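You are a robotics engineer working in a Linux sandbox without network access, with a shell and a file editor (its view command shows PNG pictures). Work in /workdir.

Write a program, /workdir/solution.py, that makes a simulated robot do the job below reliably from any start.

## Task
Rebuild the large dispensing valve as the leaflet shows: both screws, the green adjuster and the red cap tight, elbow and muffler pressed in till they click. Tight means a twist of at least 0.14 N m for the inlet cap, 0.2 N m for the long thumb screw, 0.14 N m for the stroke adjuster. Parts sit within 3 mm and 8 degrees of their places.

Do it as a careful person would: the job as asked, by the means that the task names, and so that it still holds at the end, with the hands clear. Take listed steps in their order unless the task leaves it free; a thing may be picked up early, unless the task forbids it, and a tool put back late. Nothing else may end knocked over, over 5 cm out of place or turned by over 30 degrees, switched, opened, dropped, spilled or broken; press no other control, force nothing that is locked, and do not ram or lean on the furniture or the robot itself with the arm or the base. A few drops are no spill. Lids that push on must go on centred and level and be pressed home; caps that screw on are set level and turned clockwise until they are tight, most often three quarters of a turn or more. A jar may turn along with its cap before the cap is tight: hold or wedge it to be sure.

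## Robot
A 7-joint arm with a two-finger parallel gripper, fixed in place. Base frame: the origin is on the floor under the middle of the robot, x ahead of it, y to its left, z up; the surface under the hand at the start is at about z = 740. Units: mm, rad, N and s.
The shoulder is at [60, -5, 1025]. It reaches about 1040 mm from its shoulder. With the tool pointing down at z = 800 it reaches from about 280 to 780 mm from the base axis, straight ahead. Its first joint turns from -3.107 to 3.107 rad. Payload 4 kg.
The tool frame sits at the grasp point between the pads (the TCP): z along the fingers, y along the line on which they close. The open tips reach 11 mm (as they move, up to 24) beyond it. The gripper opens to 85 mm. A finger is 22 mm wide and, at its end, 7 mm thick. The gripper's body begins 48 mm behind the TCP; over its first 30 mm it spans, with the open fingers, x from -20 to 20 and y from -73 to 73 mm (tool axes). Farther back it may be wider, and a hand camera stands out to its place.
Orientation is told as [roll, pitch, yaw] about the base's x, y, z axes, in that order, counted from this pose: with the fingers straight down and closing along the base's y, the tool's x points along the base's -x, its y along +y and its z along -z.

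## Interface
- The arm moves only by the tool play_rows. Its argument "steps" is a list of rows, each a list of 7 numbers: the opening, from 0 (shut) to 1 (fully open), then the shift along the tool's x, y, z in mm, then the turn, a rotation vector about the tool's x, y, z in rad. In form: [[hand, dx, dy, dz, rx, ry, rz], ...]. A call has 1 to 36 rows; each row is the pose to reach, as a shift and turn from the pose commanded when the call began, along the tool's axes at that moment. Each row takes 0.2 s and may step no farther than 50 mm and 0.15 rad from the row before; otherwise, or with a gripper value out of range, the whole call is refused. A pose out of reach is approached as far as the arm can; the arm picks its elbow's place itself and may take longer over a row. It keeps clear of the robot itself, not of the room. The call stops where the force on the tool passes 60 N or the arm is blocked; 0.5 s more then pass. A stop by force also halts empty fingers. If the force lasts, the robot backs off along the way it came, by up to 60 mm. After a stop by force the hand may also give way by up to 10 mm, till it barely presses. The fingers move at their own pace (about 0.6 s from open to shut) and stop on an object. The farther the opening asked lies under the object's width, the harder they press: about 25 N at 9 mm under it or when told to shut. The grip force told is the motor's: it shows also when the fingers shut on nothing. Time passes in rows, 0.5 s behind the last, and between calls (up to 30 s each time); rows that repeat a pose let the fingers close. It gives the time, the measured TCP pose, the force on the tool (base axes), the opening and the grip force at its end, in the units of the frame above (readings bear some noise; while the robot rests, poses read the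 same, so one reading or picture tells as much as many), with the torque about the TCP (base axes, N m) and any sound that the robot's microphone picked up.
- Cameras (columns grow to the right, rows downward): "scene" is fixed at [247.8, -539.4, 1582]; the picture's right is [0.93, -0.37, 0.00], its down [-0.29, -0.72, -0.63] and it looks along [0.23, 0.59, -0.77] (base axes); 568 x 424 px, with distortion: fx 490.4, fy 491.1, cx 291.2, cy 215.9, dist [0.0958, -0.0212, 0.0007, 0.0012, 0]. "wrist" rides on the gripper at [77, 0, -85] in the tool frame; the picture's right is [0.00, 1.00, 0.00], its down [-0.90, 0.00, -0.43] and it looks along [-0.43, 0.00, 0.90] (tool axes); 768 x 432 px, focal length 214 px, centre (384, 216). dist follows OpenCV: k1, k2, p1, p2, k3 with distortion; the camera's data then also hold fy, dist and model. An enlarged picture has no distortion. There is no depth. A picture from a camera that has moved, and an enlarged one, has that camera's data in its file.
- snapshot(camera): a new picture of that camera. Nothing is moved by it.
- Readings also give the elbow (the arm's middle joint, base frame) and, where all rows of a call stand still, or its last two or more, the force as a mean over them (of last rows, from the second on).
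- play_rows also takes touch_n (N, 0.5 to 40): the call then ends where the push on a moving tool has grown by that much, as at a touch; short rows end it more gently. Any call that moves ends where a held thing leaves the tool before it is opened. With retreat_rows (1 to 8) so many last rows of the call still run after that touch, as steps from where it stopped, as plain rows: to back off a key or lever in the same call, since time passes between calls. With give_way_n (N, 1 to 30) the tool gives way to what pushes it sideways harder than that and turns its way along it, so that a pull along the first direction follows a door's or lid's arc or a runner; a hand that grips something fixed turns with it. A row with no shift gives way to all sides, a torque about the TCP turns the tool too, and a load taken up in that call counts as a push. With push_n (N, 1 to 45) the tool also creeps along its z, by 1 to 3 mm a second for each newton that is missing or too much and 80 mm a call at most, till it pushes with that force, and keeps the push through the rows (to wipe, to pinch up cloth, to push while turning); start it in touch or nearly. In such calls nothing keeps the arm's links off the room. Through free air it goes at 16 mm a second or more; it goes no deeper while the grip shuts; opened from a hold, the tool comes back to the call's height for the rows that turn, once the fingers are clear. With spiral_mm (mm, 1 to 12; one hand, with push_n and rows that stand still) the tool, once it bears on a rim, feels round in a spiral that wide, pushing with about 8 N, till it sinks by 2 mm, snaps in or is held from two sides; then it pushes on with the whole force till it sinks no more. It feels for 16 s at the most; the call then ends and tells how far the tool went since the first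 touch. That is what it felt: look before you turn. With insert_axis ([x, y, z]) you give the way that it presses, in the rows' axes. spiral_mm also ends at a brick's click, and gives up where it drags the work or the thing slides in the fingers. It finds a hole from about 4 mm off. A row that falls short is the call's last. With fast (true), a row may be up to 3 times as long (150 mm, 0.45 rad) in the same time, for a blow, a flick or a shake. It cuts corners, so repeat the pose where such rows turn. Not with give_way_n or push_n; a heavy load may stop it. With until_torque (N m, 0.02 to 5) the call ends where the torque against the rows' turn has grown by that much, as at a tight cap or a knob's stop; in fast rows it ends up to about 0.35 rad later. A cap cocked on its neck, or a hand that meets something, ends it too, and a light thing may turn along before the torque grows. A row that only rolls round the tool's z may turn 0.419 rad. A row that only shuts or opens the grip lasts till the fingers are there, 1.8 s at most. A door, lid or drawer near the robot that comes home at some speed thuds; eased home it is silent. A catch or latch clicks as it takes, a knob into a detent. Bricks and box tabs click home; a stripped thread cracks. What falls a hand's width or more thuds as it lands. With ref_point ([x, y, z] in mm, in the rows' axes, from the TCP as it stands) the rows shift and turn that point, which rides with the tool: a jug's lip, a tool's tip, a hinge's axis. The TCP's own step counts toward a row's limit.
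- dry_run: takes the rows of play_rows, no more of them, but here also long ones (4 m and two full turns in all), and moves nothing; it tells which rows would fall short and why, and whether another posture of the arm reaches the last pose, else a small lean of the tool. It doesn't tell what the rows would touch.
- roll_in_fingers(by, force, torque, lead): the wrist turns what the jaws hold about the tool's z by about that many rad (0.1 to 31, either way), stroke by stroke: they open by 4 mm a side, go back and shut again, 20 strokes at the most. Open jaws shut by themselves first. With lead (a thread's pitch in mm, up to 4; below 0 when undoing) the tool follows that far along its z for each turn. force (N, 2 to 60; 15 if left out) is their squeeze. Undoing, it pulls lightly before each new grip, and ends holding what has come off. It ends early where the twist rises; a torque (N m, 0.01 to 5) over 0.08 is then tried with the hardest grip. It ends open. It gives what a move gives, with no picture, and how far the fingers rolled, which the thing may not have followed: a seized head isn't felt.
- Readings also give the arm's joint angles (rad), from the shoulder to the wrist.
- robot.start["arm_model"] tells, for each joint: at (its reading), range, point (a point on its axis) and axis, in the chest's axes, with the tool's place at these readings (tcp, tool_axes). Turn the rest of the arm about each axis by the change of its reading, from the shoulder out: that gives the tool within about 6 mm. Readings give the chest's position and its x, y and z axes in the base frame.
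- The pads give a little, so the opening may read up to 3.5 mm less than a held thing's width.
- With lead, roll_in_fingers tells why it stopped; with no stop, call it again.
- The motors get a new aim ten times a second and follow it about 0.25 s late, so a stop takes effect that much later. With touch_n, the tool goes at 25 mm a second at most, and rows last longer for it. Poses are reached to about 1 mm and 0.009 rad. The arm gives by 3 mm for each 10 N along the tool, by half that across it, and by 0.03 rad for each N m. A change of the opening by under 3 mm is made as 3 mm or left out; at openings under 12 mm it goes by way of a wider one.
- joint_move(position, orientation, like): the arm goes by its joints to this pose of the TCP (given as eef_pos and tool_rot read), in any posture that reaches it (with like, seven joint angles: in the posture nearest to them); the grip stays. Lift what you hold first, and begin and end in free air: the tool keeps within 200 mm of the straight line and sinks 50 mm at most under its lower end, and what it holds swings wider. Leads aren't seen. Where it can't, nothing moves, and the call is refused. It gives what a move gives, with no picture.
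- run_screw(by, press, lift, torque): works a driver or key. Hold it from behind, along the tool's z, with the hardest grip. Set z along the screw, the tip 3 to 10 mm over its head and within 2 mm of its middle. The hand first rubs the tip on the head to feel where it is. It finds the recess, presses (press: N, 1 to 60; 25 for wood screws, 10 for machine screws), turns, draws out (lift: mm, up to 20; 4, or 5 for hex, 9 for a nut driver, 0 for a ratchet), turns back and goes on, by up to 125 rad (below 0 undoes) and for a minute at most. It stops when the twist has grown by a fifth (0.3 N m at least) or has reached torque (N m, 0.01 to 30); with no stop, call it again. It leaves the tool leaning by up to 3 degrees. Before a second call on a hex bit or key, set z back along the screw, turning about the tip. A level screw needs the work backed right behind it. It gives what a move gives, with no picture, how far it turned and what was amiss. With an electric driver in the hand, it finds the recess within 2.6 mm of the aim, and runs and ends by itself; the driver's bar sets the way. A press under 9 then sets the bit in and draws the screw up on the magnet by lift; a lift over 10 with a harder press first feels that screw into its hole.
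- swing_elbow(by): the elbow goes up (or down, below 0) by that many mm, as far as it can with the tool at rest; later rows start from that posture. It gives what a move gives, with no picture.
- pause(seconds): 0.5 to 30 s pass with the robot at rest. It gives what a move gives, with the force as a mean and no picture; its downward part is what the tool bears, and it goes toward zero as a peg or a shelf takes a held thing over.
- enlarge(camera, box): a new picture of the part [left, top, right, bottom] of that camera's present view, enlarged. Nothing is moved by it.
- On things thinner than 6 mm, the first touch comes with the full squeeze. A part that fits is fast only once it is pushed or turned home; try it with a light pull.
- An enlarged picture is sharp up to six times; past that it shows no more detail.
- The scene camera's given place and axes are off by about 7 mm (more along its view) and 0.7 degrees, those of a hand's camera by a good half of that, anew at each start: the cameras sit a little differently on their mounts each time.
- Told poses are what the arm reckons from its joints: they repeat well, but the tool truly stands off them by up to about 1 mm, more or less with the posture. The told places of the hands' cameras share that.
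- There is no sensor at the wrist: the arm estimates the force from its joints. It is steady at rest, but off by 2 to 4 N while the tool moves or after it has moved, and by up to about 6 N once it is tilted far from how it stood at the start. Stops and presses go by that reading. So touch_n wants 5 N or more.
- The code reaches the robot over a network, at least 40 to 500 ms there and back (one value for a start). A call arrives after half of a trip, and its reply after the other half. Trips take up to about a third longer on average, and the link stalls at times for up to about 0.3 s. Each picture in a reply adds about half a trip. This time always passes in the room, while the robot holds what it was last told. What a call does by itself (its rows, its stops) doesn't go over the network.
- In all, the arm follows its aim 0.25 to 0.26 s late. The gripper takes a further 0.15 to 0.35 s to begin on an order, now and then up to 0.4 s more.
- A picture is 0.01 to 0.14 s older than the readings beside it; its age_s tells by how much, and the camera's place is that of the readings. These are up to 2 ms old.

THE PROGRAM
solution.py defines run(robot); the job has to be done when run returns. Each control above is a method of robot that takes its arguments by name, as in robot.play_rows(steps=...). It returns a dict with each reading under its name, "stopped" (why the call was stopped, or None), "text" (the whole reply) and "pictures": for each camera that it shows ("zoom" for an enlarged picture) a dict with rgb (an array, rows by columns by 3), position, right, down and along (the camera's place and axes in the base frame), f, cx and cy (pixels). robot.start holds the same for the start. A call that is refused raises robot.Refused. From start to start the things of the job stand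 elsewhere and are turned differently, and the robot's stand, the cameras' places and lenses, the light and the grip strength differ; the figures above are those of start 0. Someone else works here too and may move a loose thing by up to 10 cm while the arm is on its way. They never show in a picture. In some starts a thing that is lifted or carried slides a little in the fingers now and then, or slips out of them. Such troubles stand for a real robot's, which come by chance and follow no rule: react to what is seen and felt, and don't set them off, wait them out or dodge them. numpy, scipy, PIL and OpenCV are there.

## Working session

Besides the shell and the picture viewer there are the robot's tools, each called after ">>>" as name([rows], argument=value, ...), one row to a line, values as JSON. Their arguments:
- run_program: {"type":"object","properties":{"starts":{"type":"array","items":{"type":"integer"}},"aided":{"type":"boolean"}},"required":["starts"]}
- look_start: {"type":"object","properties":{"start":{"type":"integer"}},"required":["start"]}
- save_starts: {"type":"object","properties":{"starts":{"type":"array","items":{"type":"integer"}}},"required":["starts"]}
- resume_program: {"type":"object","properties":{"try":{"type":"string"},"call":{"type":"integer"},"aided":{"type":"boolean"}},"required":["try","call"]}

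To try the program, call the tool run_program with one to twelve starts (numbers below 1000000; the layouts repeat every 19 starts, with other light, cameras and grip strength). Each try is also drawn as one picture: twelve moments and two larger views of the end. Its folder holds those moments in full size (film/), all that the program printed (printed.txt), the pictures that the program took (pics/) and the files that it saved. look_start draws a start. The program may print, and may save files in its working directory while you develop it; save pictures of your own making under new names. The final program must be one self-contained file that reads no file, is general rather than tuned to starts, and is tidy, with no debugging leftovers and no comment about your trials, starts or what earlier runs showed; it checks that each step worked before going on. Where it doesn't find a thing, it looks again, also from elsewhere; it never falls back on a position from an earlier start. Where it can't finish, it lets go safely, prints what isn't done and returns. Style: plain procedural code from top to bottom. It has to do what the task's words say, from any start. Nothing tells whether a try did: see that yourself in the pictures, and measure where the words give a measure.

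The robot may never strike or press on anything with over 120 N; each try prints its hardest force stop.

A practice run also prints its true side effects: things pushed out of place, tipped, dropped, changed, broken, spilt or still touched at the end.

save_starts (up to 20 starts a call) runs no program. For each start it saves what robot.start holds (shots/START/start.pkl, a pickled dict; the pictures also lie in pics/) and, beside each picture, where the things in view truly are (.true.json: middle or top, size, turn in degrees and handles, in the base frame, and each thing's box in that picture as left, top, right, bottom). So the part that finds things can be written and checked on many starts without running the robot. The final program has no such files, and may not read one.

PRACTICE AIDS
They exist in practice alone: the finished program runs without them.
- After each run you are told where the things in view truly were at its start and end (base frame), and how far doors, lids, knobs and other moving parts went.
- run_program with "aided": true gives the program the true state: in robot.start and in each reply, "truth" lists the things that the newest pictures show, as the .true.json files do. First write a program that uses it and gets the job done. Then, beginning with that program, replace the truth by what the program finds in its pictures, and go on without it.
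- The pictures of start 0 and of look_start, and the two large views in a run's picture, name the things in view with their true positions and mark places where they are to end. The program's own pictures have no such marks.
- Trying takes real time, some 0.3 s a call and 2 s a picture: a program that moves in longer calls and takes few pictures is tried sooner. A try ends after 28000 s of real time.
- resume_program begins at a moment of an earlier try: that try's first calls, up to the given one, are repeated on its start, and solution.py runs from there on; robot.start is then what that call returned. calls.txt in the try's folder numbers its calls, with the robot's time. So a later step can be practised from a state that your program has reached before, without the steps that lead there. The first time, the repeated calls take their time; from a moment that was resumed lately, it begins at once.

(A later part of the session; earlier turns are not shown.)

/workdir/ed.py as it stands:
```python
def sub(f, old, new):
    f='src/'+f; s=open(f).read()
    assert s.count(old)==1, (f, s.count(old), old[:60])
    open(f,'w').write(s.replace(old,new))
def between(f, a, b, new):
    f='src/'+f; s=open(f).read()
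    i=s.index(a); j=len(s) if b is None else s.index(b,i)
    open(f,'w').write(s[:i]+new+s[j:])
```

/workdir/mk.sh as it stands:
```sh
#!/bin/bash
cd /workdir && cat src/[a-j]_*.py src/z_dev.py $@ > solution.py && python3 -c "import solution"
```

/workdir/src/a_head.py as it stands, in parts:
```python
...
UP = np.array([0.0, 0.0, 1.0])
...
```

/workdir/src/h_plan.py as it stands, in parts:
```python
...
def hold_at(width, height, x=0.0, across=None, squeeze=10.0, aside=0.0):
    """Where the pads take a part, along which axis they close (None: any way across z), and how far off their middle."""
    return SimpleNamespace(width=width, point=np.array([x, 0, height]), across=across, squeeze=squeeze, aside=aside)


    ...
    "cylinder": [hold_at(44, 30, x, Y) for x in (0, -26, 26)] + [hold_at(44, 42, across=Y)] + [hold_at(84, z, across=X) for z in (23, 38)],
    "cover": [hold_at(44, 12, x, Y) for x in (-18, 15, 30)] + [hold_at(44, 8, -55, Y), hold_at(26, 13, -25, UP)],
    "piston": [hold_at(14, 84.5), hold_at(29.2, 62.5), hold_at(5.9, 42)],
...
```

```bash
cd /workdir && cat src/f_look.py src/z_dev.py z_flip.py dl.py t_chain.py
```

```text
# ---------------------------------------------------------------- taking pictures

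def look(points, margin=10.0):
    """A picture from the hand, enlarged to hold the points and a margin (in mm) round them."""
    wide = SimpleNamespace(pose=tool_now() @ state.camera, f=state.focal, centre=state.frame / 2)
    pixels = project(wide, points)
    spans = np.ptp(pixels, axis=0) + 2 * margin * abs(pixels_per_mm(wide, np.mean(points, axis=0)))
    half = np.clip(max(spans / state.frame), 1 / 6, 1) * state.frame / 2
    middle = np.clip((pixels.min(axis=0) + pixels.max(axis=0)) / 2, half, state.frame - half)
    return enlarged(middle, half)


def told_camera(picture):
    """The camera's pose as a picture tells it, less the height by which it tops what the tool's readings imply."""
    axes = Rotation.from_matrix(np.transpose([picture["right"], picture["down"], picture["along"]])).as_matrix()
    return pose_of(picture["position"] - 1.1 * UP, axes)


def enlarged(middle, half):
    reply = state.robot.enlarge(camera="wrist", box=np.r_[middle - half, middle + half].tolist())
    picture = reply["pictures"]["zoom"]
    tool = told_camera(picture) @ np.linalg.inv(state.mount)
    return SimpleNamespace(rgb=picture["rgb"], f=picture["f"], centre=np.array([picture["cx"], picture["cy"]]) - 0.5,
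                           tool=tool, pose=tool @ state.camera, fields={}, maps={},
                           truth=reply.get("truth"),
                           covers=[(fingers(state.reply["gripper_width"]), tool)])


def viewpoint(target, yaw, slant, distance):
    """The tool's pose that shows a point from a distance, along a ray that slants from upright."""
    tool = tool_pose((0, 0, 0), yaw, 0.36 - slant)
    ray = tool[:3, :3] @ [-math.sin(0.36), 0, math.cos(0.36)]
    return pose_of(target - distance * ray - apply(tool, state.camera[:3, 3])) @ tool


def look_from(points, yaw, slant, distance, margin):
    """Takes the camera to a viewpoint, farther off where the hand lacks room, and gives a picture of the points."""
    middle, others = (points.min(axis=0) + points.max(axis=0)) / 2, obstacles()
    for farther in range(0, 400, 25):
        tool = viewpoint(middle, yaw, slant, distance)
        tool = within_reach(raised(tool, farther))
        if hand_room(tool, state.opening, others) > 15:
            break
    travel(tool)
    return look(points, margin)


def sighting(view, model, pose, covers=()):
    """A model's edge points (in its frame) with the pixels that show them, after a free fit to a picture."""
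    for _ in range(2):
        pose, match = refine([view], model, pose, (4, 4, 6, 0.015, 0.015, 0.015), None, (4, 3, 2, 2), covers)
    points, pixels, normals = seen_edges(view, model, pose, covers)
    offsets, clear = edge_offsets(view, pixels, normals, 2)
    weights = clear / (1 + (1.25 * offsets) ** 2) ** 2
    view.fields.clear()
    return SimpleNamespace(view=view, match=match, points=unapply(pose, points), normals=normals,
                           pixels=pixels + offsets[:, None] * normals,
                           weights=np.sqrt(weights / (weights.sum() + 1e-9)) / pixels_per_mm(view, pose[:3, 3]))


def misses_in(sight, pose):
    """How far a sighting's points miss their edges, with the model at a pose and the camera as it is now reckoned."""
    sight.view.pose = sight.view.tool @ state.camera
    return ((project(sight.view, apply(pose, sight.points)) - sight.pixels) * sight.normals).sum(axis=1) * sight.weights


def calibrate(valve, wides):
    """Finds the valve's place, and the camera's on the hand, from all round the valve and from the open fingers."""
    views, of_valve, of_pads, rough = [], [], [], valve.pose
    for quarters, slant, distance in ((1, 0.6, 300), (1, 0.1, 180), (2, 0.1, 330), (2, 0.55, 210), (3, 0.6, 300), (3, 0.1, 180)):
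        view = look_from(hull_of(valve), quarters * PI / 2, slant, distance, 10)
        ray = unit(rough[:3, 3] - view.pose[:3, 3])
        pose = search(view, valve.model, [pose_of(depth * ray) @ rough for depth in range(-15, 16, 3)], 18, view.covers)[0]
        of_valve.append(sighting(view, valve.model, pose, view.covers))
        views.append(view)

    def misfit(x):
        state.camera = state.mount @ pose_of(x[:3], spin(x[3:6]))
        valve.pose = turned_about(pose_of(x[6:9]) @ rough, rough[:3, 3], x[9])
        return np.concatenate([x / [4, 4, 8, 0.01, 0.01, 0.01, 20, 20, 0.2, 0.1]]
                              + [4.5 * misses_in(sight, valve.pose) for sight in of_valve if sight.match > 0.4]
                              + [5 * misses_in(sight, sight.view.tool) for sight in of_pads if sight.match > 0.4])

    def settle():
        misfit(optimize.least_squares(misfit, np.zeros(10), x_scale="jac").x)
        note("mount", np.linalg.inv(state.mount) @ state.camera, "valve", valve.pose, np.array([s.match for s in of_valve]), np.array([np.linalg.norm(misses_in(s, valve.pose)) for s in of_valve] + [np.linalg.norm(misses_in(s, s.view.tool)) for s in of_pads[:2]]))
        for view in views + wides:
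            view.pose = view.tool @ state.camera

    settle()
    of_valve = [sighting(view, valve.model, valve.pose, view.covers) for view in views]
    of_pads = [sighting(view, OPEN_PADS, view.tool) for view in wides]
    settle()
    for view in views: shot(view, "cal", (valve.model, valve.pose))
    return sum(sight.match > 0.4 for sight in of_valve) >= 4


def survey(shift):
    """Enlarged pictures that cover the table in reach, and a wide one from each of their places.

    A shift of 1 or -1 moves the pictures' borders and shows everything under another angle.
    """
    tiles, wides = [], []
    columns = [-310, 20, 350][::1 if state.aim[1, 3] < 0 else -1]
    for x in (310, 480, 650, 820):
        for y in columns:
            middle = np.array([x + 35 * shift, y + 45 * shift, TABLE])
            tool = viewpoint(middle, PI + 0.15 * shift, (690 - x) / 1100 + 0.25 * shift, 400)
            travel(within_reach(raised(tool, max(0.0, LOOKOUT - tool[2, 3]))))
            tiles.append(look(middle + CORNERS * [125, 225, 0], 0))
            wides.append(enlarged(state.frame / 2, state.frame / 2))
        columns.reverse()
    return tiles, wides


# ---- dev only
import pickle, os, time, json
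NM = {'carbide seat':'seat','lantern ring':'lantern ring','stem packing':'packing','isolator plate':'plate','air cylinder':'cylinder','buffer ring':'buffer ring','closing spring':'spring','spring cup':'cup','cylinder cover':'cover','inlet strainer':'strainer','needle piston':'piston','inlet cap':'cap','long thumb screw':'screw','stroke adjuster':'adjuster','air elbow':'elbow','exhaust muffler':'muffler'}
def _fmt(a):
    if isinstance(a, np.ndarray):
        if a.shape == (4, 4):
            return '<%s %s>' % (np.round(a[:3, 3], 2).tolist(), np.round(Rotation.from_matrix(a[:3, :3]).as_rotvec(), 4).tolist())
        return str(np.round(a, 3 if np.abs(a).max(initial=0) < 0.2 else 2).tolist())
    if isinstance(a, (float, np.floating)): return '%.2f' % a
    return str(a)
_log = []
def note(*args):
    line = ' '.join(['[%4.0f]' % state.reply['time_s'], *map(_fmt, args)])
    if any(w in line for w in ('REFUSED', 'LOST', 'SLID', 'SPIRAL', 'STOPPED', 'found again', 'travel cut', 'stock', 'PUSH', 'NO PLAN', 'SKIP', 'TURNING')) and 'found again' not in line: _log.append(line[:150])
    with open('log.txt', 'a') as f: f.write(line + '\n')
def summary():
    print('\n'.join(_log[:12])); print('done', len(state.done))
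def resume(robot):
    state.robot, state.reply = robot, robot.start
    restore(RESUME)
FAST, STOP, RESUME = False, None, None
_shots = [0]
def shot(view, name, *placed):
    im = view.rgb.copy()
    for (model, pose), col in zip(placed, [(255, 0, 255), (0, 255, 0), (0, 255, 255), (255, 128, 0)] * 9):
        px = seen_edges(view, model, pose, getattr(view, 'covers', ()))[1]
        for u, v in px: cv2.circle(im, (int(round(u * 16)), int(round(v * 16))), 14, col, -1, cv2.LINE_AA, 4)
    _shots[0] += 1
    tag = 'o%03d_%s' % (_shots[0], name.replace(' ', '_'))
    cv2.imwrite(tag + '.jpg', im[..., ::-1])
    pickle.dump(dict(rgb=view.rgb, pose=view.pose, f=view.f, centre=view.centre, tool=tool_now(), width=state.reply['gripper_width'],
                     placed=[p for _, p in placed], truth=state.reply.get('truth'), things={k: (t.kind, t.pose) for k, t in state.things.items()}, held=state.held, grip=state.grip, wood=getattr(state, 'wood', None)), open(tag + '.pkl', 'wb'))
def checkpoint():
    d = {k: v for k, v in vars(state).items() if k not in ('robot', 'reply', 'things')}
    d['things'] = {k: {a: b for a, b in vars(t).items() if a != 'model'} for k, t in state.things.items()}
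    pickle.dump(d, open('ck_%05d.pkl' % round(state.reply['time_s']), 'wb'))
    note('checkpoint', len(state.done))
def restore(path):
    d = pickle.load(open(path, 'rb'))
    vars(state).update(d)
    state.things = {k: SimpleNamespace(model=MODELS[t['kind']], **t) for k, t in d['things'].items()}
def peek(name):
    t = state.things[name]
    view = look(apply(t.pose, t.model.hull), 25)
    shot(view, 'peek ' + name, (t.model, t.pose))
def seed_from_truth():
    for name, (kind, pose) in pickle.load(open('/workdir/seeds.pkl', 'rb'))[SEED].items():
        state.things[name] = SimpleNamespace(kind=kind, model=MODELS[kind], pose=pose)
SEED = 0
def dump(view, tag):
    pickle.dump(dict(rgb=view.rgb, pose=view.pose, f=view.f, centre=view.centre, tool=view.covers[0][1], width=state.reply['gripper_width'], placed=[]), open('o_' + tag + '.pkl', 'wb'))
def true_note(view, thing, pose):
    mid = apply(pose, (thing.model.hull.min(0) + thing.model.hull.max(0)) / 2)
    near = [t for t in view.truth or [] if NM.get(t['name']) == thing.kind and np.linalg.norm(t['centre'] - mid) < 40]
    for t in near: note('   truth', thing.kind, np.array(t['centre']) - mid, 'tilt', t['tilt'], 'yaw', t['yaw'])

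# ---- drop harness (practice only): lets each part go once, somewhere on its way, to exercise the recovery
STRESS, DRAGS = False, {'cap': ['elbow'], 'seat': ['muffler'], 'plate': ['piston']}
_dropped, _travel, _take_stock, _install = [], travel, take_stock, install
def _truth_of(name):
    r = state.robot.snapshot(camera='scene')
    return [t for t in r.get('truth') or [] if NM.get(t['name']) == kind_of(name)]
def travel(goal):
    import sys
    if not (STRESS and state.held and state.held not in _dropped and sys._getframe(1).f_code.co_name == 'insert'): return _travel(goal)
    name = state.held; _dropped.append(name)
    rng = np.random.default_rng(int(abs(state.aim[0, 3]) * 1000))
    if name in ('plate', 'cylinder', 'cover') and rng.random() < 0.5: return _travel(goal)
    poses = route(goal)
    k = int(rng.uniform(0.45, 0.97) * (len(poses) - 2))
    if k > 16 and not play(poses[:k - 16]): return False
    part = (poses + [goal] * 4)[max(0, k - 16):k + 4]
    steps = np.linalg.inv(state.aim) @ np.array(part)
    hand = np.full(len(steps), state.opening); hand[-4:] = min(state.hold.width + 14, FULLY_OPEN)
    order('play_rows', steps=np.c_[hand / FULLY_OPEN, steps[:, :3, 3], Rotation.from_matrix(steps[:, :3, :3]).as_rotvec()].tolist())
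    state.opening = hand[-1]; reply = state.reply; order('pause', seconds=2)
    note('DROP', name, 'at', tool_now()[:3, 3] - state.things['valve'].pose[:3, 3] * [1, 1, 0], [(np.round(np.array(t['centre']) - state.things['valve'].pose[:3, 3] * [1, 1, 0]).tolist(), t['tilt']) for t in _truth_of(name)])
    return False
def take_stock(shift):
    if STRESS and 'valve' in state.things and shift == -1: raise Unfinished('one survey is enough')
    return _take_stock(shift)
def install(name):
    if not STRESS: return _install(name)
    try:
        for other in DRAGS.get(name, ()):
            before = _truth_of(other); push_clear(other); after = _truth_of(other)
            note('PUSH truth', other, [(t['centre'], t['tilt'], t['yaw']) for t in before + after]); look_for(other)
        _install(name)
    except Unfinished as why:
        if state.held: set_down(*[state.things[state.held].pose] * 2)
        ts = [t for t in _truth_of(name) if not (kind_of(name) == 'screw' and t['tilt'] < 8)]
        note('SKIP', name, why, [(t['centre'], t['tilt'], t['yaw']) for t in ts])
        for t in [t for t in ts if t['centre'][2] > 700][:1]:
            for yaw in (PI / 2, PI, 3 * PI / 2):
                shot(look_from(np.array(t['centre']) + CORNERS * [40, 40, 20], yaw, 0.45, 250, 20), 'skip ' + name)
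        if name in ('plate', 'cylinder', 'cover'): raise
        state.things[name] = new_thing(kind_of(name), home_of(name)); state.done.append(name)

FAST = True
class _Done(Exception): pass
_pick, _install2, _righting = pick, install, [False]
def pick(name, grasp):
    if _righting[0] and state.things[name].pose[2, 2] > 0.9: raise _Done()
    return _pick(name, grasp)
def _turn_to(name, axes, height=0.0):
    for _ in range(3):
        thing, points = state.things[name], obstacles(name)
        plans = set_downs(thing, grasps(thing, HOLDS[thing.kind], points), [resting(thing.model, axes)], free_spots(points, thing.pose[:3, 3]))
        plan = next((p for p in plans if has_room(thing, p, points)), None)
        if plan is None:
            note('SKIP no way to turn', name, pose_of(axes=axes)); return False
        if _pick(name, plan.grasp) and set_down(raised(plan.release, height), plan.goal): return True
        look_for(name)
    return False
def _try(name, seq, height=0.0, last=False):
    for k, axes in enumerate(seq):
        if not _turn_to(name, axes, height if k == len(seq) - 1 else 0.0): break
    thing = state.things[name]
    order('pause', seconds=1)
    note('SKIP flipped', name, [(t['centre'], t['tilt'], t['yaw']) for t in _truth_of(name)])
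    shot(look_from(hull_of(thing), bearing(thing.pose[:3, 3]) + PI, 0.3, 220, 25), 'flip ' + name, (thing.model, thing.pose))
    state.strayed_to, state.failed = middle_of(thing) + [30, 30, 0], []
    t0 = state.reply['time_s']
    _righting[0] = True
    try:
        if not look_for(name): raise Unfinished('not found')
        bring(name)
    except _Done:
        note('SKIP righted', name, state.reply['time_s'] - t0, [(t['centre'], t['tilt'], t['yaw']) for t in _truth_of(name)])
    _righting[0] = False
def install(name):
    if name not in ('plate', 'cylinder', 'cover'): return
    if name == 'plate' and PLATE:
        _try(name, [rolled(PI / 2), rolled(PI)])
    if name == 'cylinder':
        _try(name, [rolled(PI / 2), rolled(PI - 0.37)])
        _try(name, [lying()])
    if name == 'cover':
        _try(name, [lying(), OVERTURNED])
        _try(name, [lying(), rolled(PI / 2)])
        _try(name, [lying(), rolled(-PI / 2)])
        _try(name, [lying(), OVERTURNED @ rolled(0.28)], 25)
    _install2(name)
PLATE = True
def move_aside(name, _m=move_aside):
    return _m(name) if name in ('plate', 'cylinder', 'cover') or not _righting[0] is False else True
def summary(): print('\n'.join(l for l in _log if 'travel cut' not in l))
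import importlib, sys, glob
from dv import *
exec(open('solution.py').read(),globals())
state.reply={'time_s':0,'gripper_width':85}; state.held=None; state.failed=[]; state.doubted=[]; state.strayed_to=None; state.done=[]; note=shot=true_note=lambda *a:None
def LV(run,pat):
    f=sorted(glob.glob(f'runs/{run}/o*{pat}*.pkl'))[0]; d=pickle.load(open(f,'rb'))
    tool=d['tool']
    return SimpleNamespace(rgb=d['rgb'],pose=d['pose'],f=d['f'],centre=d['centre'],fields={},maps={},covers=[(fingers(d['width']),tool)],tool=tool,placed=d['placed'])
def overlay(view,model,pose,im=None,col=(255,0,255),k=1):
    if im is None: im=cv2.resize(view.rgb,None,fx=k,fy=k,interpolation=cv2.INTER_CUBIC)
    _,px,_=seen_edges(view,model,pose)
    for u,v in (px+.5)*k-.5: cv2.circle(im,(int(round(u*16)),int(round(v*16))),12,col,-1,cv2.LINE_AA,4)
    return im
def LD(run,tag,mount=None):
    d=pickle.load(open(f'runs/{run}/o_{tag}.pkl','rb'))
    tool=d['tool']
    return SimpleNamespace(rgb=d['rgb'],pose=d['pose'],f=d['f'],centre=d['centre'],fields={},maps={},covers=[(fingers(d['width']),tool)],tool=tool)
def true_things(s):
    d={}
    for n in (s%19,s%19+19):
      for c in ('scene','wrist'):
        for t in json.load(open(f'shots/{n}/pics/000_{c}.true.json'))['things']:
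            if t['name'] in NM:
                k=NM[t['name']]
                if k=='screw':
                    if all(np.linalg.norm(np.array(t['centre'])-x['centre'])>10 for x in d.get(k,[])): d.setdefault(k,[]).append(t)
                else: d[k]=[t]
    return d
from t_plan import *
load_room(int(sys.argv[1]))
names=list(SOCKETS)
for name in (sys.argv[2].split(',') if len(sys.argv)>2 else names):
    kind=kind_of(name)
    load_room(int(sys.argv[1])); state.done=names[:names.index(name)]
    for n in state.done: state.things[n].pose=home_of(n)
    spot=free_spots(obstacles(name),np.array([450,150,0]))[0]
    for k,rest in enumerate(RESTS[kind]):
        if k==0 and kind not in('screw',): continue
        for yaw in (0.4,2.0):
            th=state.things[name]; th.pose=pose_of(np.r_[spot,TABLE],spin(yaw*UP))@rest
            txt='';t0=time.time()
            for i in range(5):
                plan=plan_for(name,obstacles(name))
                if plan is None: txt+=' NONE'; break
                d=desc(plan,kind)
                if plan.place is None: th.pose=plan.goal; txt+=' rest(%s,%.2f -> up %.1f)'%(d,tilt_of(plan.low),plan.goal[2,2])
                elif plan.place is not SOCKETS[name]: th.pose=state.things[plan.place.host].pose@plan.spot; txt+=' rack(%s)'%d
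                else: txt+=' in(%s,%.2f)'%(d,tilt_of(plan.low)); break
            print(name,'up %.1f'%rest[2,2],yaw,txt,'%.0fs'%(time.time()-t0),flush=True)
```

```bash
cd /workdir && cat src/g_find.py
```

```text
# ---------------------------------------------------------------- finding things

# Colours as ranges of log(red / green), log(blue / green) and log(green), each less that of the table's wood.
COLOURS = {
    "wood": (-0.06, 0.07, -0.09, 0.09, -0.9, 0.3), "red": (0.17, 3, -0.1, 0.6, -3, 3),
    "orange": (0.11, 0.6, -2, -0.08, -3, 3), "yellow": (-0.2, 0.08, -3, -0.15, -0.1, 3),
    "brass": (-0.22, 0.16, -0.9, -0.07, -3, 3), "tan": (-0.14, 0.04, -0.25, 0.04, 0.06, 3),
    "green": (-3, -0.19, -1, 0.08, -3, 3), "blue": (-3, -0.17, 0.3, 3, -3, 3),
    "white": (-0.25, 0, 0.04, 0.36, -0.2, 3), "dark": (-0.3, 0.05, 0.02, 0.4, -5, -0.25),
    "slate": (-0.3, 0.07, -0.06, 0.4, -5, -0.15), "metal": (-0.26, 0.02, 0.0, 0.36, -5, 3),
    "cream": (-0.25, -0.08, -0.25, 0.1, 0.05, 3), "bleached wood": (-0.3, 0.07, -0.09, 0.085, -0.9, 0.7),
}
STAND_LEAN = 0.45
IN_GLARE = {"brass": "white", "slate": "white", "yellow": "cream"}


def tints(view):
    logs = np.log(cv2.GaussianBlur(view.rgb.astype(np.float32), (0, 0), 0.8) + 6)
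    return np.dstack([logs[..., 0] - logs[..., 1], logs[..., 2] - logs[..., 1], logs[..., 1]])


def learn_wood(views):
    """The tint of the table: the commonest warm one in the pictures."""
    values = np.vstack([tints(view)[::6, ::6, :2].reshape(-1, 2) for view in views])
    values = values[values[:, 0] - values[:, 1] > 0.12]
    state.wood = np.median(values, axis=0)


def colour_map(view, colour):
    """How well each pixel fits a colour, in per cent."""
    if "tints" not in view.maps:
        values = tints(view) - np.r_[state.wood, 0].astype(np.float32)
        small = values[::4, ::4]
        wooden = (np.hypot(small[..., 0], small[..., 1]) < 0.08).astype(np.float32) + 1e-6
        light = cv2.blur(small[..., 2] * wooden, (45, 45)) + 0.02 * np.average(small[..., 2], weights=wooden)
        values[..., 2] -= cv2.resize(light / (cv2.blur(wooden, (45, 45)) + 0.02), values.shape[1::-1])
        view.maps["tints"] = np.int16(1000 * values)
    if colour not in view.maps:
        low, high = np.float32(1000 * np.reshape(COLOURS[colour], (3, 2)).T)
        inside = np.minimum(view.maps["tints"] - low, high - view.maps["tints"]) / np.float32([0.6, 0.8, 1.4])
        view.maps[colour] = np.uint8(np.clip(50 + np.minimum.reduce(cv2.split(inside)), 0, 100))
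        if colour in IN_GLARE:
            view.maps[colour] = np.maximum(view.maps[colour], np.uint8(0.4 * colour_map(view, IN_GLARE[colour])))
        if colour == "wood":
            view.maps[colour] = np.maximum(view.maps[colour], colour_map(view, "bleached wood") * (view.rgb[..., 0] > 245))
    return view.maps[colour]


def mean_fit(view, colour, points):
    """The mean fit of a colour over points (last axis but one), leaving out those that the picture misses."""
    pixels = project(view, points)
    shown = in_frame(view, pixels, 0)
    return (sample(colour_map(view, colour), pixels) / 100 * shown).sum(axis=-1) / np.maximum(
        shown.sum(axis=-1), 0.7 * shown.shape[-1])


def colour_score(view, points, colours):
    """How well coloured points agree with the picture; a rare colour counts for more than its share."""
    kinds, counts = np.unique(colours, return_counts=True)
    fits = [mean_fit(view, colour, points[..., colours == colour, :]) for colour in kinds]
    return np.exp(np.average(np.log(np.array(fits) + 0.05), axis=0, weights=np.sqrt(counts)))


def explained(view, things, margin):
    """The pixels that the fingers and known things cover."""
    placed = view.covers + [(thing.model, thing.pose) for thing in things]
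    return np.any([silhouette(view, model.solids, pose, margin) for model, pose in placed], axis=0)


def likeness(view, model, pose, covers):
    """How well a placed model agrees with a picture in its edges and in its colours."""
    _, pixels, normals = seen_edges(view, model, pose, covers)
    skin = apply(pose, model.skin)
    shown = in_sight(model, model.skin, unapply(pose, view.pose[:3, 3])) & uncovered(view, skin, covers)
    if len(pixels) < 8 or shown.sum() < 8:
        return 0.0, 0.0
    blur = 1.0 if pixels_per_mm(view, pose[:3, 3]) < 3.5 else 2.0
    return (max(0.0, float(edge_scores(view, pixels, normals, np.zeros((1, 2)), blur)[0])),
            float(colour_score(view, skin[shown], model.colours[shown])))


def covers_round(view, thing):
    """The fingers and the other things that may hide a thing from the camera."""
    near = spatial.cKDTree(hull_of(thing)[::10, :2])
    return view.covers + [(other.model, other.pose) for name, other in state.things.items() if other is not thing
                          and name != state.held and near.query(hull_of(other)[::10, :2])[0].min() < 70]


def wood_round(view, thing, taken):
    """The share of wood just outside a thing's outline."""
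    inner, outer = (silhouette(view, thing.model.solids, thing.pose, margin) for margin in (2.5, 5.5))
    return float(np.r_[colour_map(view, "wood")[outer & ~inner & ~taken] / 100, 0.5].mean())


def new_thing(kind, pose):
    return SimpleNamespace(kind=kind, model=MODELS[kind], pose=pose)


def hull_of(thing):
    return apply(thing.pose, thing.model.hull)


def middle_of(thing):
    return apply(thing.pose, thing.model.hull.mean(axis=0))


def is_round(thing):
    """Whether a thing, as it stands, looks the same from all sides."""
    return abs(thing.pose[2, 2]) > 0.9 and all(solid.radii is not None and not solid.pose[:3, 3].any()
                                                for solid in thing.model.solids)


def is_racked(kind, pose):
    """Whether a loose part stands on its thin end, which it only does in a rack."""
    return kind in LONG_PARTS and pose[2, 2] > 0.9


def edges_near(view):
    """For each of twelve directions in a picture, how clear an edge that runs so lies within 3 mm of each pixel."""
    if "edges" not in view.maps:
        size = 2 * round(3 * view.f / (view.pose[2, 3] - TABLE)) + 1
        disc = cv2.getStructuringElement(cv2.MORPH_ELLIPSE, (size, size))
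        view.maps["edges"] = np.array([np.int8(cv2.dilate(edge_field(view, 1.0).turns @ np.float32([cos, sin]), disc))
                                       for cos, sin, _ in -100 / FINE * circle(1, 0, PI / 6)[0]])
    return view.maps["edges"]


def stencil(thing):
    """Points on a resting thing's edges, round it, and on its skin (the one deepest in its main colour first)."""
    eye, mix = unapply(thing.pose, 900 * UP), np.random.default_rng(0).permutation
    shown = in_sight(thing.model, thing.model.skin, eye)
    skin, colours = apply(thing.pose, thing.model.skin[shown]), thing.model.colours[shown]
    edges, along = outline(thing.model, eye)
    edges, along = apply(thing.pose, edges), along @ thing.pose[:3, :3].T
    level = mix(np.flatnonzero(np.abs(along[:, 2]) < 0.7))[:40]
    names, counts = np.unique(colours, return_counts=True)
    main = colours == names[counts.argmax()]
    depth = spatial.cKDTree(np.vstack([edges, skin[~main]])[:, :2]).query(skin[:, :2])[0]
    chosen = np.concatenate([[(depth * main).argmax()]] + [mix(np.flatnonzero(colours == name))[:16] for name in names])
    grid = grid_shifts(np.linalg.norm(edges[:, :2], axis=1).max() + 9, 2)
    fence = mix(grid[np.abs(spatial.cKDTree(hull_of(thing)[:, :2]).query(grid)[0] - 7) < 1])[:20]
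    return SimpleNamespace(points=skin[chosen], colours=colours[chosen], edges=edges[level], along=along[level],
                           fence=np.c_[fence, np.full(len(fence), 10)], width=np.ptp(edges[:, :2], axis=0).min())


def edge_fit(view, places, edges, along):
    """The mean fit of a picture's edges to those of a stencil, at each of its places."""
    middle = places.mean(axis=0)
    steps = project(view, middle + edges + along) - project(view, middle + edges)
    maps = edges_near(view)
    directions = np.round(np.arctan2(steps[:, 1], steps[:, 0]) / PI * len(maps)).astype(int) % len(maps)
    x, y, z = (np.float32(places[:, 0] - view.pose[:3, 3]) @ axis.astype(np.float32)[:, None] + np.float32(edges @ axis)
               for axis in view.pose[:3, :3].T)
    columns, rows = ((value / z * np.float32(view.f) + np.float32(centre + 0.5)).astype(np.int32)
                     for value, centre in zip((x, y), view.centre))
    shown = (columns > 0) & (columns < maps.shape[2]) & (rows > 0) & (rows < maps.shape[1])
    fits = maps.take((directions * maps.shape[1] + rows) * maps.shape[2] + columns, mode="clip")
    return (fits * shown).sum(axis=1) / np.maximum(shown.sum(axis=1), 0.75 * len(edges)) / 100


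def rough_guesses(views, masks, kind, rest):
    """The likeliest poses of a resting thing in some pictures, by its colours and its edges."""
    marks, all_round, found = stencil(new_thing(kind, rest)), is_round(new_thing(kind, rest)), []
    for view, taken in zip(views, masks):
        scale = view.f / (view.pose[2, 3] - TABLE)
        wood = cv2.blur(colour_map(view, "wood"), (15, 15)) > 85
        to_wood = cv2.distanceTransform(np.uint8(~wood), cv2.DIST_L2, 3) / scale - 10
        likely = ((colour_map(view, marks.colours[0]) > 25) | all_round) & ~taken & (to_wood < marks.width)
        stride = round(scale * np.clip(marks.width / 7, 2.5, 4))
        pixels = np.argwhere(likely[::stride, ::stride])[:, ::-1] * stride
        anchors = on_plane(view, pixels, TABLE + marks.points[0, 2])
        for yaw in [0] if all_round else np.arange(40) * PI / 20:
            turn = spin(yaw * UP)
            places = (anchors - turn @ marks.points[0])[:, None]
            if len(places):
                scores = np.maximum(edge_fit(view, places, marks.edges @ turn.T, marks.along @ turn.T), 0) ** 2
                best = np.argsort(-scores)[:300 if all_round else 60]
                scores = scores[best] * np.sqrt(colour_score(view, places[best] + marks.points @ turn.T, marks.colours)
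                                                * mean_fit(view, "wood", places[best] + marks.fence @ turn.T))
                found += [(scores[k], view, taken, new_thing(kind, pose_of(places[best[k], 0], turn) @ rest))
                          for k in np.argsort(-scores)[:10]]
    return found


def fit_resting(view, thing, reach, sway, covers):
    """A resting thing's pose, fitted to a picture from a place and turn that are off by up to reach and sway."""
    turns = [0] if is_round(thing) else np.linspace(-sway, sway, 5)
    pose = search(view, thing.model, [turned_about(thing.pose, middle_of(thing), turn) for turn in turns], reach, covers)[0]
    return refine([view], thing.model, pose, (3, 3, 1e-3, 1e-5, 1e-5, 0.1 if len(turns) > 1 else 1e-5),
                  reaches=(4, 3, 2, 2), covers=covers)[0]


def is_doubted(thing):
    """Whether a close look or the fingers have found nothing of its kind where a thing seems to be."""
    return any(kind == thing.kind and np.linalg.norm(place - middle_of(thing)) < 10 for kind, place in state.doubted)


def credit(view, thing, covers):
    """What a sighting is worth: less if little of the thing is in view, if it is upside down or if it is doubted."""
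    points = hull_of(thing)[::5]
    shown = np.mean(in_frame(view, project(view, points)) & uncovered(view, points, covers))
    return min(1.0, shown / 0.7) * (0.8 if thing.pose[2, 2] < -0.9 else 1.0) * (0.5 if is_doubted(thing) else 1.0)


def sightings(views, masks, kind, rests, count=8):
    """Fitted guesses at where a thing is, each with a score from 0 to 1."""
    chosen = []
    for score, view, taken, thing in sorted((guess for rest in rests for guess in rough_guesses(views, masks, kind, rest)),
                                            key=lambda guess: -guess[0]):
        if len(chosen) < count and score > 0.1 and not any(
                seen is view and np.linalg.norm(middle_of(other) - middle_of(thing)) < 15
                and apart(other.pose, thing.pose)[1] < 0.5 for seen, _, other in chosen):
            chosen.append((view, taken, thing))
    for view, taken, thing in chosen:
        thing.pose = fit_resting(view, thing, 7, 0.16, view.covers)
        thing.score = (math.prod(likeness(view, thing.model, thing.pose, view.covers))
                       * wood_round(view, thing, taken) * credit(view, thing, view.covers))
    return sorted((thing for _, _, thing in chosen), key=lambda thing: -thing.score)


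def is_free(thing, others):
    """Whether a thing, and the patch of table under it, keep out of the others."""
    points = hull_of(thing)[::9]
    points = np.array([points, points * [1, 1, 0] + (TABLE + 3) * UP])
    gaps = [np.min([gap_to(solid, unapply(other.pose, points)) for solid in other.model.solids], axis=(0, 1))
            for other in others]
    return all(np.mean(gap < 3) < 0.25 for gap in gaps)


def is_on_table(place, border):
    """Whether a place lies on the table's top, at least about a border's width (up to 50 mm) from its edge."""
    return np.linalg.norm(state.table_top - place[:2], axis=1).min(initial=np.inf) < 60 - border


def is_in_open(thing):
    """Whether a thing lies where the table was bare."""
    return is_on_table(middle_of(thing), 0) and room_round(thing.model.solids, thing.pose, state.clutter) > 1


def is_likely(thing, least):
    """Whether a sighting on the table scores at least that much or, where the table was bare, a little."""
    return thing.score > (0.12 if is_in_open(thing) else least) and is_free(thing, state.things.values())


def identify(views, wanted, least):
    """Gives each wanted name (with its kind's ways to rest) the best likely sighting that no better one lays claim to."""
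    masks = [explained(view, state.things.values(), 1) for view in views]
    found = [(name, thing) for name, rests in wanted.items() if name not in state.things
             for thing in sightings(views, masks, kind_of(name), rests)]
    for name, thing in sorted(found, key=lambda pair: -pair[1].score):
        if name not in state.things and is_likely(thing, least):
            state.things[name] = thing


def kind_of(name):
    return "screw" if name.endswith("screw") else name


def screws_in_rack():
    """Fits the tall rack to a close picture, and gives the screws that stand in its holes."""
    rack = state.things["tall rack"]
    view = look_from(apply(rack.pose, CORNERS * [80, 15, 60] + 60 * UP), PI, 0.45, 270, 15)
    rack.pose = fit_resting(view, rack, 16, 0.04, view.covers)
    covers = view.covers + [(rack.model, rack.pose)]
    screws = [new_thing("screw", rack.pose @ pose_of((mouth.at[0], 0, 4))) for mouth in rack.model.holes]
    for thing in screws:
        thing.pose = fit_resting(view, thing, 4, 0, covers)
        thing.score = math.prod(likeness(view, thing.model, thing.pose, covers))
        note("screw in rack", thing.score, thing.pose[:3, 3] - rack.pose[:3, 3])
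    shot(view, "rack", *[(thing.model, thing.pose) for thing in screws], (rack.model, rack.pose))
    return [thing for thing in screws if thing.score > 0.14]


def map_room(views):
    """Maps the table's top and the clutter on it: points through which neither wood nor a known thing shows.

    What is tall there is a leaflet's stand, which leans back.
    """
    ticks = np.arange(200, 1050, 5.0), np.arange(-650, 650, 5.0), TABLE + np.r_[0:41:8, 60:281:20]
    grid = np.stack(np.meshgrid(*map(np.float32, ticks), indexing="ij"), -1)
    blocked, strange = np.ones(grid.shape[:3], bool), np.zeros(grid.shape[:3], bool)
    steepest = np.zeros(grid.shape[:3], np.float32)
    for view in views:
        wood = cv2.medianBlur(np.uint8(colour_map(view, "wood") > 50), 3)
        unknown, open_view = np.uint8(~explained(view, state.things.values(), 5)), ~explained(view, [], 5)
        depths = [cv2.distanceTransform(mask, cv2.DIST_L2, 3) for mask in (wood, unknown)]
        for level in range(grid.shape[2]):
            cells = np.nonzero(blocked[..., level]) + (level,)
            pixels = project(view, grid[cells])
            size = 4 * view.f / np.maximum(unapply(view.pose, grid[cells])[:, 2], 1)
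            clear, foreign = (lookup(depth, pixels) > size for depth in depths)
            steep = unit(view.pose[:3, 3] - grid[cells])[:, 2] * lookup(open_view, pixels)
            strange[cells] = np.where(steep > steepest[cells], foreign, strange[cells])
            steepest[cells] = np.maximum(steep, steepest[cells])
            blocked[cells] = ~clear
    patches = ndimage.label(ndimage.binary_opening(~blocked[..., 0], iterations=3))[0]
    table_top = np.zeros(blocked.shape[:2], np.uint8)
    cells = np.argwhere(patches == np.bincount(patches[patches > 0]).argmax())
    cv2.fillConvexPoly(table_top, cv2.convexHull(cells[:, ::-1].astype(np.int32)), 1)
    solid = blocked & strange & ndimage.binary_erosion(table_top, iterations=5)[..., None]
    tall = ndimage.binary_opening(np.logical_and.accumulate(solid[..., 5:], axis=2)[..., 1:], np.ones((4, 4, 1)))
    for level, z in enumerate(ticks[2][6:]):
        tall[..., level] &= ndimage.shift(solid[..., 5], (round(STAND_LEAN * (z - TABLE) / 5), 0), order=0)
    state.clutter = np.vstack([cells[mask & ~ndimage.binary_erosion(mask)] for cells, mask in
                               ((grid[:, :, 1:6], solid[..., 1:6]), (grid[::2, ::2, 6:], tall[::2, ::2]))])
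    state.table_top = grid[::3, ::3, 0, :2][ndimage.binary_erosion(table_top, iterations=12)[::3, ::3]]


def take_stock(shift):
    """Finds the valve, the racks, all parts that are still loose and the clutter; gives the survey's pictures."""
    tiles, wides = survey(shift)
    if "valve" not in state.things:
        learn_wood(tiles)
        identify(tiles, {"valve": RESTS["valve"]}, 0.1)
        map_room(tiles + wides)
        if "valve" not in state.things or not calibrate(state.things["valve"], wides):
            state.things = {}
            return tiles
        for view in tiles + wides:
            view.pose = view.tool @ state.camera
    for k, (a, b) in enumerate(zip(tiles, wides) if shift == 0 else ()): dump(a, "t%02d" % k), dump(b, "w%02d" % k)
    loose = [name for name in SOCKETS if name not in state.done]
    state.things = {name: thing for name, thing in state.things.items() if name not in loose}
    for names in (["tall rack", "low rack", "cover", "cylinder", "plate"], [name for name in loose if name in MODELS]):
        identify(tiles, {name: RESTS[name][:2 if name == "elbow" else 1] for name in names}, 0.15)
    if "tall rack" in state.things:
        state.things.update(zip([name for name in loose if kind_of(name) == "screw"], screws_in_rack()))
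    identify(tiles, {name: RESTS[kind_of(name)] for name in loose}, 0.3)
    map_room(tiles + wides)
    note("stock", {name: round(thing.score, 2) for name, thing in state.things.items() if thing.score < 0.3}, "missing", [name for name in loose if name not in state.things])
    return tiles


def best_of(fits):
    return max(fits, key=lambda fit: fit.score)


def fit_leaning(view, thing, covers):
    """A thing's pose in a picture where it leans on something, with its lowest point still on its floor."""
    floor, middle = lowest(thing.model.solids, thing.pose), middle_of(thing)
    ray, frame = middle - view.pose[:3, 3], pose_of(middle)

    def grounded(pose):
        return pose_of(ray / ray[2] * (floor - lowest(thing.model.solids, pose))) @ pose

    leans = np.vstack([circle(angle, 0, 0.15)[0] for angle in (0.17, 0.33)])
    pose = search(view, thing.model, [grounded(moved_by(thing.pose, np.r_[0, 0, 0, lean], frame)) for lean in leans], 8, covers)[0]
    for reaches in ((7, 5, 4), (4, 3, 2)):
        pose = grounded(refine([view], thing.model, pose, (3, 3, 1, 0.1, 0.1, 0.1), frame, reaches, covers)[0])
    return pose


def refit(view, thing):
    """Fits a resting thing to a close picture, near where it is thought to be; tells whether it is there.

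    It is taken to be end for end, to rest another way up or to lean only where that fits clearly better.
    """
    covers, kind = covers_round(view, thing), thing.kind

    def rated(pose, weight):
        edges, colours = likeness(view, thing.model, pose, covers)
        return SimpleNamespace(pose=pose, score=edges * math.sqrt(colours) * weight * (0.9 if pose[2, 2] < -0.9 else 1.0))

    fits = [rated(fit_resting(view, thing, 12, 0.12, covers), 1.0)]
    if kind in TWO_ENDED:
        flipped = new_thing(kind, thing.pose @ pose_of(TWO_ENDED[kind] * UP, OVERTURNED))
        fits.append(rated(fit_resting(view, flipped, 12, 0.12, covers), 1.0 if is_round(thing) or kind == "cylinder" else 0.9))
    if best_of(fits).score < 0.4 and not is_racked(kind, thing.pose):
        taken = explained(view, [other for other in state.things.values() if other is not thing], 1)
        fits += [rated(other.pose, 0.8) for other in sightings([view], [taken], kind, RESTS[kind], 5)
                 if np.linalg.norm(middle_of(other) - middle_of(thing)) < 25]
        fits.append(rated(fit_resting(view, new_thing(kind, best_of(fits).pose), 9, 0.07, covers), 0.8))
        if 0.12 < best_of(fits).score < 0.4:
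            pose = fit_leaning(view, new_thing(kind, best_of(fits).pose), covers)
            if abs(slope_of(pose) - slope_of(best_of(fits).pose)) > 0.07:
                fits.append(rated(pose, 0.7))
    score, pose = best_of(fits).score, best_of(fits).pose
    shot(view, "refit " + thing.kind, (thing.model, pose))
    note("refit", thing.kind, np.array([fit.score for fit in fits]), "moved", pose[:3, 3] - thing.pose[:3, 3], "up", pose[2, 2])
    true_note(view, thing, pose)
    if score > 0.17:
        thing.pose = pose
    else:
        state.doubted.append((thing.kind, middle_of(thing)))
    return score > 0.17


def confirm(name, guesses):
    """Takes for a part the first of some guesses that a close look bears out; tells whether there was one."""
    for thing in guesses:
        if refit(look_from(hull_of(thing), bearing(thing.pose[:3, 3]) + PI, 0.3, 220, 25), thing):
            state.things[name] = thing
            note("found again", name, thing.pose, thing.score)
            return True
    return False


def on_table(views, kind):
    """The likely sightings of a thing on the table, but for those that have been doubted meanwhile."""
    masks = [explained(view, state.things.values(), 1) for view in views]
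    likely = [thing for thing in sightings(views, masks, kind, RESTS[kind]) if is_likely(thing, 0.22)]
    note("on table", kind, [(np.round(middle_of(thing)).tolist(), round(thing.score, 2)) for thing in likely])
    return (thing for thing in likely[:4] if not is_doubted(thing) or thing.score > 0.2)


def gap_from(things, points):
    return np.min([gap_to(solid, unapply(thing.pose, points)) for thing in things for solid in thing.model.solids], axis=0)


def perched_guesses(views, kind, built):
    """The likeliest poses of a thing that rests on one of the open level tops of what is built so far."""
    tops = [apply(thing.pose, skin_of(solid, 2.5)) for thing in built for solid in thing.model.solids if solid.radii is None]
    tops = np.vstack([top[top[:, 2] > top[:, 2].max() - 0.3] for top in tops])
    places, found = tops[np.minimum(gap_from(built, tops + 8 * UP), gap_from(built, tops + 30 * UP)) > 5][:, None], []
    for rest in RESTS[kind]:
        marks = stencil(new_thing(kind, rest))
        for turn in [np.eye(3)] if is_round(new_thing(kind, rest)) else spin(np.arange(32)[:, None] * PI / 16 * UP):
            scores = np.mean([np.maximum(edge_fit(view, places, marks.edges @ turn.T, marks.along @ turn.T), 0) ** 2
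                              * colour_score(view, places + marks.points @ turn.T, marks.colours) for view in views], axis=0)
            found += [(scores[k], new_thing(kind, pose_of(places[k, 0], turn) @ rest)) for k in np.argsort(-scores)[:40]]
    chosen = []
    for _, thing in sorted(found, key=lambda guess: -guess[0]):
        if len(chosen) < 12 and not any(np.linalg.norm(middle_of(other) - middle_of(thing)) < 6
                                        and apart(other.pose, thing.pose)[1] < 0.5 for other in chosen):
            if gap_from(built, hull_of(thing)[::5]).min() > -3.5:
                chosen.append(thing)
    return chosen


def perched(views, kind, built):
    """The likely sightings of a thing on top of what is built so far, where it may also lean."""
    covers = [(thing.model, thing.pose) for thing in built]
    found = perched_guesses(views, kind, built)
    for thing in found:
        fits = []
        for spread in ((3, 3, 1e-3, 1e-5, 1e-5, 0.2), (3, 3, 3, 0.2, 0.2, 0.2)):
            thing.pose = refine(views, thing.model, thing.pose, spread, pose_of(middle_of(thing)), (7, 5, 4, 3, 2), covers)[0]
            scores = sorted(math.prod(likeness(view, thing.model, thing.pose, view.covers + covers))
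                            * credit(view, thing, view.covers + covers) for view in views)
            fits.append((np.mean(scores[-2:]) * (0.8 if fits else 1.0), thing.pose))
        thing.score, thing.pose = max(fits, key=lambda fit: fit[0])
    note("perched", kind, [(np.round(middle_of(thing) - built[0].pose[:3, 3]).tolist(), round(thing.pose[2, 2], 2), round(thing.score, 2)) for thing in sorted(found, key=lambda thing: -thing.score)[:4]])
    return sorted((thing for thing in found if thing.score > 0.28), key=lambda thing: -thing.score)[:2]


def look_on_valve(name):
    """Looks for a part on the valve, from four sides; tells whether it was found."""
    built = [state.things[other] for other in ["valve"] + state.done]
    points = np.vstack([hull_of(thing) for thing in built])
    views = [look_from(points, eighths * PI / 4, 0.45, 280, 15) for eighths in (1, 3, 5, 7)]
    for view in views: shot(view, "valve " + name)
    return confirm(name, perched(views, kind_of(name), built))


def look_round(name, place):
    """Looks for a part on the table round a place, from three sides; tells whether it was found."""
    area = np.r_[place[:2], TABLE] + CORNERS * [130, 130, 0]
    for yaw, slant in ((PI, 0.2), (PI / 2, 0.35), (3 * PI / 2, 0.35)):
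        view = look_from(area, bearing(place) + yaw, slant, 330, 0)
        shot(view, "look for " + name)
        if confirm(name, on_table([view], kind_of(name))):
            return True
    return False


def look_for(name):
    """Finds a part again: where it last rested, round there or where it strayed to, on the valve, all over the table."""
    thing = state.things.pop(name, None)
    if thing:
        place, state.strayed_to = middle_of(thing) if state.strayed_to is None else state.strayed_to, None
        stayed = np.linalg.norm((place - middle_of(thing))[:2]) < 25 and not is_doubted(thing)
        if confirm(name, [thing] * bool(stayed)) or look_round(name, place) or look_on_valve(name):
            return True
    for shift in (1, -1):
        tiles = take_stock(shift)
        if confirm(name, [state.things.pop(name)] if name in state.things else []) or confirm(name, on_table(tiles, kind_of(name))):
            return True
    return False
```

```bash
cd /workdir && ./mk.sh && cat t_plan.py && (timeout 500 python3 t_chain.py 0 cylinder,cover)
```

```text
from t_rooms import *
import time
def desc(plan,kind):
    g=plan.grasp; k=[h is g.hold for h in HOLDS[kind]].index(True)
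    return 'h%d t%.2f o%.0f c%.1f'%(k,tilt_of(g.tool),g.opening-g.hold.width,g.cost)
def aside(name,out,at):
    plan=plan_rest(name,obstacles(name),100)
    if plan: state.things[name].pose=plan.goal; out.append('ASIDE@%s %s(%s)'%(at,name,desc(plan,kind_of(name))))
    return bool(plan)
def whole(verbose=False):
    out=[]; state.done=[]
    hem=[n for n in SOCKETS if not plan_for(n,foreseen(n))]
    for name,place in SOCKETS.items():
        txt=''
        hem=[o for o in hem if o!=name and not aside(o,out,name)]
        for k in range(5):
            th=state.things[name]
            plan=plan_for(name,obstacles(name))
            if not plan:
                plan=plan_close(name); txt+=' CLOSE'
            if plan is None:
                if any(aside(o,out,name) for o in neighbours(name)): continue
                txt+=' NONE'; break
            d=desc(plan,th.kind)
            if plan.place is None: th.pose=plan.goal; txt+=' rest(%s)'%d
            elif plan.place is not place: th.pose=state.things[plan.place.host].pose@plan.spot; txt+=' rack(%s)'%d
            else:
                if plan.grasp.cost>1.6: txt+=' in(%s,%.2f)'%(d,tilt_of(plan.low))
                break
        th.pose=home_of(name); state.done.append(name)
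        if txt: out.append(name+txt)
    return out
if __name__=='__main__':
  for a in sys.argv[1].split(','):
    load_room(int(a)); t0=time.time(); out=whole()
    print(a,'%.0fs'%(time.time()-t0),'; '.join(out),flush=True)
cylinder up 0.0 0.4  rest(h4 t0.65 o1 c3.2,-0.63 -> up 1.0) in(h0 t0.00 o24 c0.4,0.00) 1s
cylinder up 0.0 2.0  rest(h4 t-0.65 o1 c3.2,0.63 -> up 1.0) in(h0 t0.00 o24 c0.3,0.00) 0s
cylinder up 0.0 0.4  rest(h1 t-0.65 o24 c1.1,0.51 -> up 1.0) in(h0 t0.00 o24 c0.3,-0.00) 0s
cylinder up 0.0 2.0  rest(h0 t-0.92 o24 c1.3,0.24 -> up 1.0) in(h0 t0.00 o24 c0.2,-0.00) 1s
cylinder up -0.9 0.4  rest(h4 t0.20 o1 c2.8,-0.70 -> up 0.0) rest(h4 t0.00 o1 c2.5,0.00 -> up 0.0) rest(h5 t0.50 o1 c3.3,-0.78 -> up 1.0) in(h0 t0.00 o24 c0.3,0.00) 2s
cylinder up -0.9 2.0  rest(h1 t0.65 o24 c1.9,-0.73 -> up 0.0) rest(h1 t0.35 o24 c0.8,-0.81 -> up 1.0) in(h0 t0.00 o24 c0.3,0.00) 1s
cover up 0.0 0.4  NONE 8s
cover up 0.0 2.0  NONE 8s
cover up 0.0 0.4  NONE 9s
cover up 0.0 2.0  NONE 10s
cover up 0.0 0.4  rest(h4 t-0.80 o24 c2.0,-0.80 -> up 0.0) rest(h0 t-0.80 o24 c1.2,0.21 -> up 1.0) in(h0 t0.00 o24 c0.2,-0.00) 3s
cover up 0.0 2.0  rest(h0 t-0.92 o24 c1.3,0.09 -> up 1.0) in(h0 t0.00 o24 c0.2,-0.00) 2s
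cover up -1.0 0.4  rest(h0 t0.00 o24 c0.2,0.00 -> up -1.0) rest(h3 t0.65 o24 c1.7,-0.85 -> up 0.0) rest(h0 t-0.80 o24 c1.3,0.21 -> up 1.0) in(h0 t0.00 o24 c0.2,-0.00) 4s
cover up -1.0 2.0  rest(h0 t0.80 o24 c1.2,-0.70 -> up 0.0) rest(h4 t-0.80 o24 c2.0,-0.80 -> up 0.0) rest(h0 t-0.80 o24 c1.1,0.21 -> up 1.0) in(h0 t0.00 o24 c0.2,-0.00) 6s
```

```bash
cd /workdir && cat > e1.py <<'E'
from ed import *
sub('src/h_plan.py','''+ [hold_at(44, 8, -55, Y), hold_at(26, 13, -25, UP)],''','''+ [hold_at(44, 8, -55, Y), hold_at(26, 13, -25, UP), hold_at(84, 25, across=X)],''')
E
PYTHONPATH=. python3 e1.py; ./mk.sh; timeout 500 python3 t_chain.py 0 cover
```

```text
cover up 0.0 0.4  NONE 8s
cover up 0.0 2.0  NONE 7s
cover up 0.0 0.4  NONE 7s
cover up 0.0 2.0  NONE 7s
cover up 0.0 0.4  rest(h4 t-0.80 o24 c2.0,-0.80 -> up 0.0) rest(h0 t-0.80 o24 c1.2,0.21 -> up 1.0) in(h0 t0.00 o24 c0.2,-0.00) 3s
cover up 0.0 2.0  rest(h0 t-0.92 o24 c1.3,0.09 -> up 1.0) in(h0 t0.00 o24 c0.2,-0.00) 1s
cover up -1.0 0.4  rest(h0 t0.00 o24 c0.2,0.00 -> up -1.0) rest(h3 t0.65 o24 c1.7,-0.85 -> up 0.0) rest(h0 t-0.80 o24 c1.3,0.21 -> up 1.0) in(h0 t0.00 o24 c0.2,-0.00) 3s
cover up -1.0 2.0  rest(h0 t0.80 o24 c1.2,-0.70 -> up 0.0) rest(h4 t-0.80 o24 c2.0,-0.80 -> up 0.0) rest(h0 t-0.80 o24 c1.1,0.21 -> up 1.0) in(h0 t0.00 o24 c0.2,-0.00) 6sTraceback (most recent call last):
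  File "/workdir/e1.py", line 2, in <module>
    sub('src/h_plan.py','''+ [hold_at(44, 8, -55, Y), hold_at(26, 13, -25, UP)],''','''+ [hold_at(44, 8, -55, Y), hold_at(26, 13, -25, UP), hold_at(84, 25, across=X)],''')
    ~~~^^^^^^^^^^^^^^^^^^^^^^^^^^^^^^^^^^^^^^^^^^^^^^^^^^^^^^^^^^^^^^^^^^^^^^^^^^^^^^^^^^^^^^^^^^^^^^^^^^^^^^^^^^^^^^^^^^^^^^^^^^^^^^^^^^^^^^^^^^^^^^^^^^^^^^^^^^^^^^^^^^^^
  File "/workdir/ed.py", line 2, in sub
    f='src/'+f; s=open(f).read()
                  ~~~~^^^
FileNotFoundError: [Errno 2] No such file or directory: 'src/src/h_plan.py'
```

```bash
cd /workdir && sed -i "s#src/h_plan#h_plan#" e1.py && PYTHONPATH=. python3 e1.py; ./mk.sh; timeout 500 python3 t_chain.py 0 cover
```

```text
cover up 0.0 0.4  rest(h5 t0.35 o1 c3.2,-0.80 -> up 1.0) in(h0 t0.00 o24 c0.4,0.00) 1s
cover up 0.0 2.0  rest(h5 t-0.35 o1 c3.0,0.80 -> up 1.0) in(h0 t0.00 o24 c0.3,-0.00) 1s
cover up 0.0 0.4  rest(h5 t0.50 o1 c3.3,-0.65 -> up 1.0) in(h0 t0.00 o24 c0.4,0.00) 1s
cover up 0.0 2.0  rest(h4 t0.00 o24 c1.2,0.00 -> up 0.0) rest(h5 t0.50 o1 c3.3,-0.65 -> up 1.0) in(h0 t0.00 o24 c0.4,0.00) 3s
cover up 0.0 0.4  rest(h4 t0.80 o24 c2.0,-0.77 -> up 0.0) rest(h5 t0.65 o1 c3.5,-0.50 -> up 1.0) in(h0 t0.00 o24 c0.4,0.00) 3s
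cover up 0.0 2.0  rest(h0 t-0.92 o24 c1.3,0.09 -> up 1.0) in(h0 t0.00 o24 c0.2,-0.00) 2s
cover up -1.0 0.4  rest(h0 t0.00 o24 c0.2,0.00 -> up -1.0) rest(h3 t0.65 o24 c1.7,-0.85 -> up 0.0) rest(h0 t-0.80 o24 c1.3,0.21 -> up 1.0) in(h0 t0.00 o24 c0.2,-0.00) 4s
cover up -1.0 2.0  rest(h0 t0.80 o24 c1.2,-0.70 -> up 0.0) rest(h4 t0.80 o24 c2.0,-0.77 -> up 0.0) rest(h5 t0.35 o1 c3.2,-0.80 -> up 1.0) in(h0 t0.00 o24 c0.3,0.00) 5s
```

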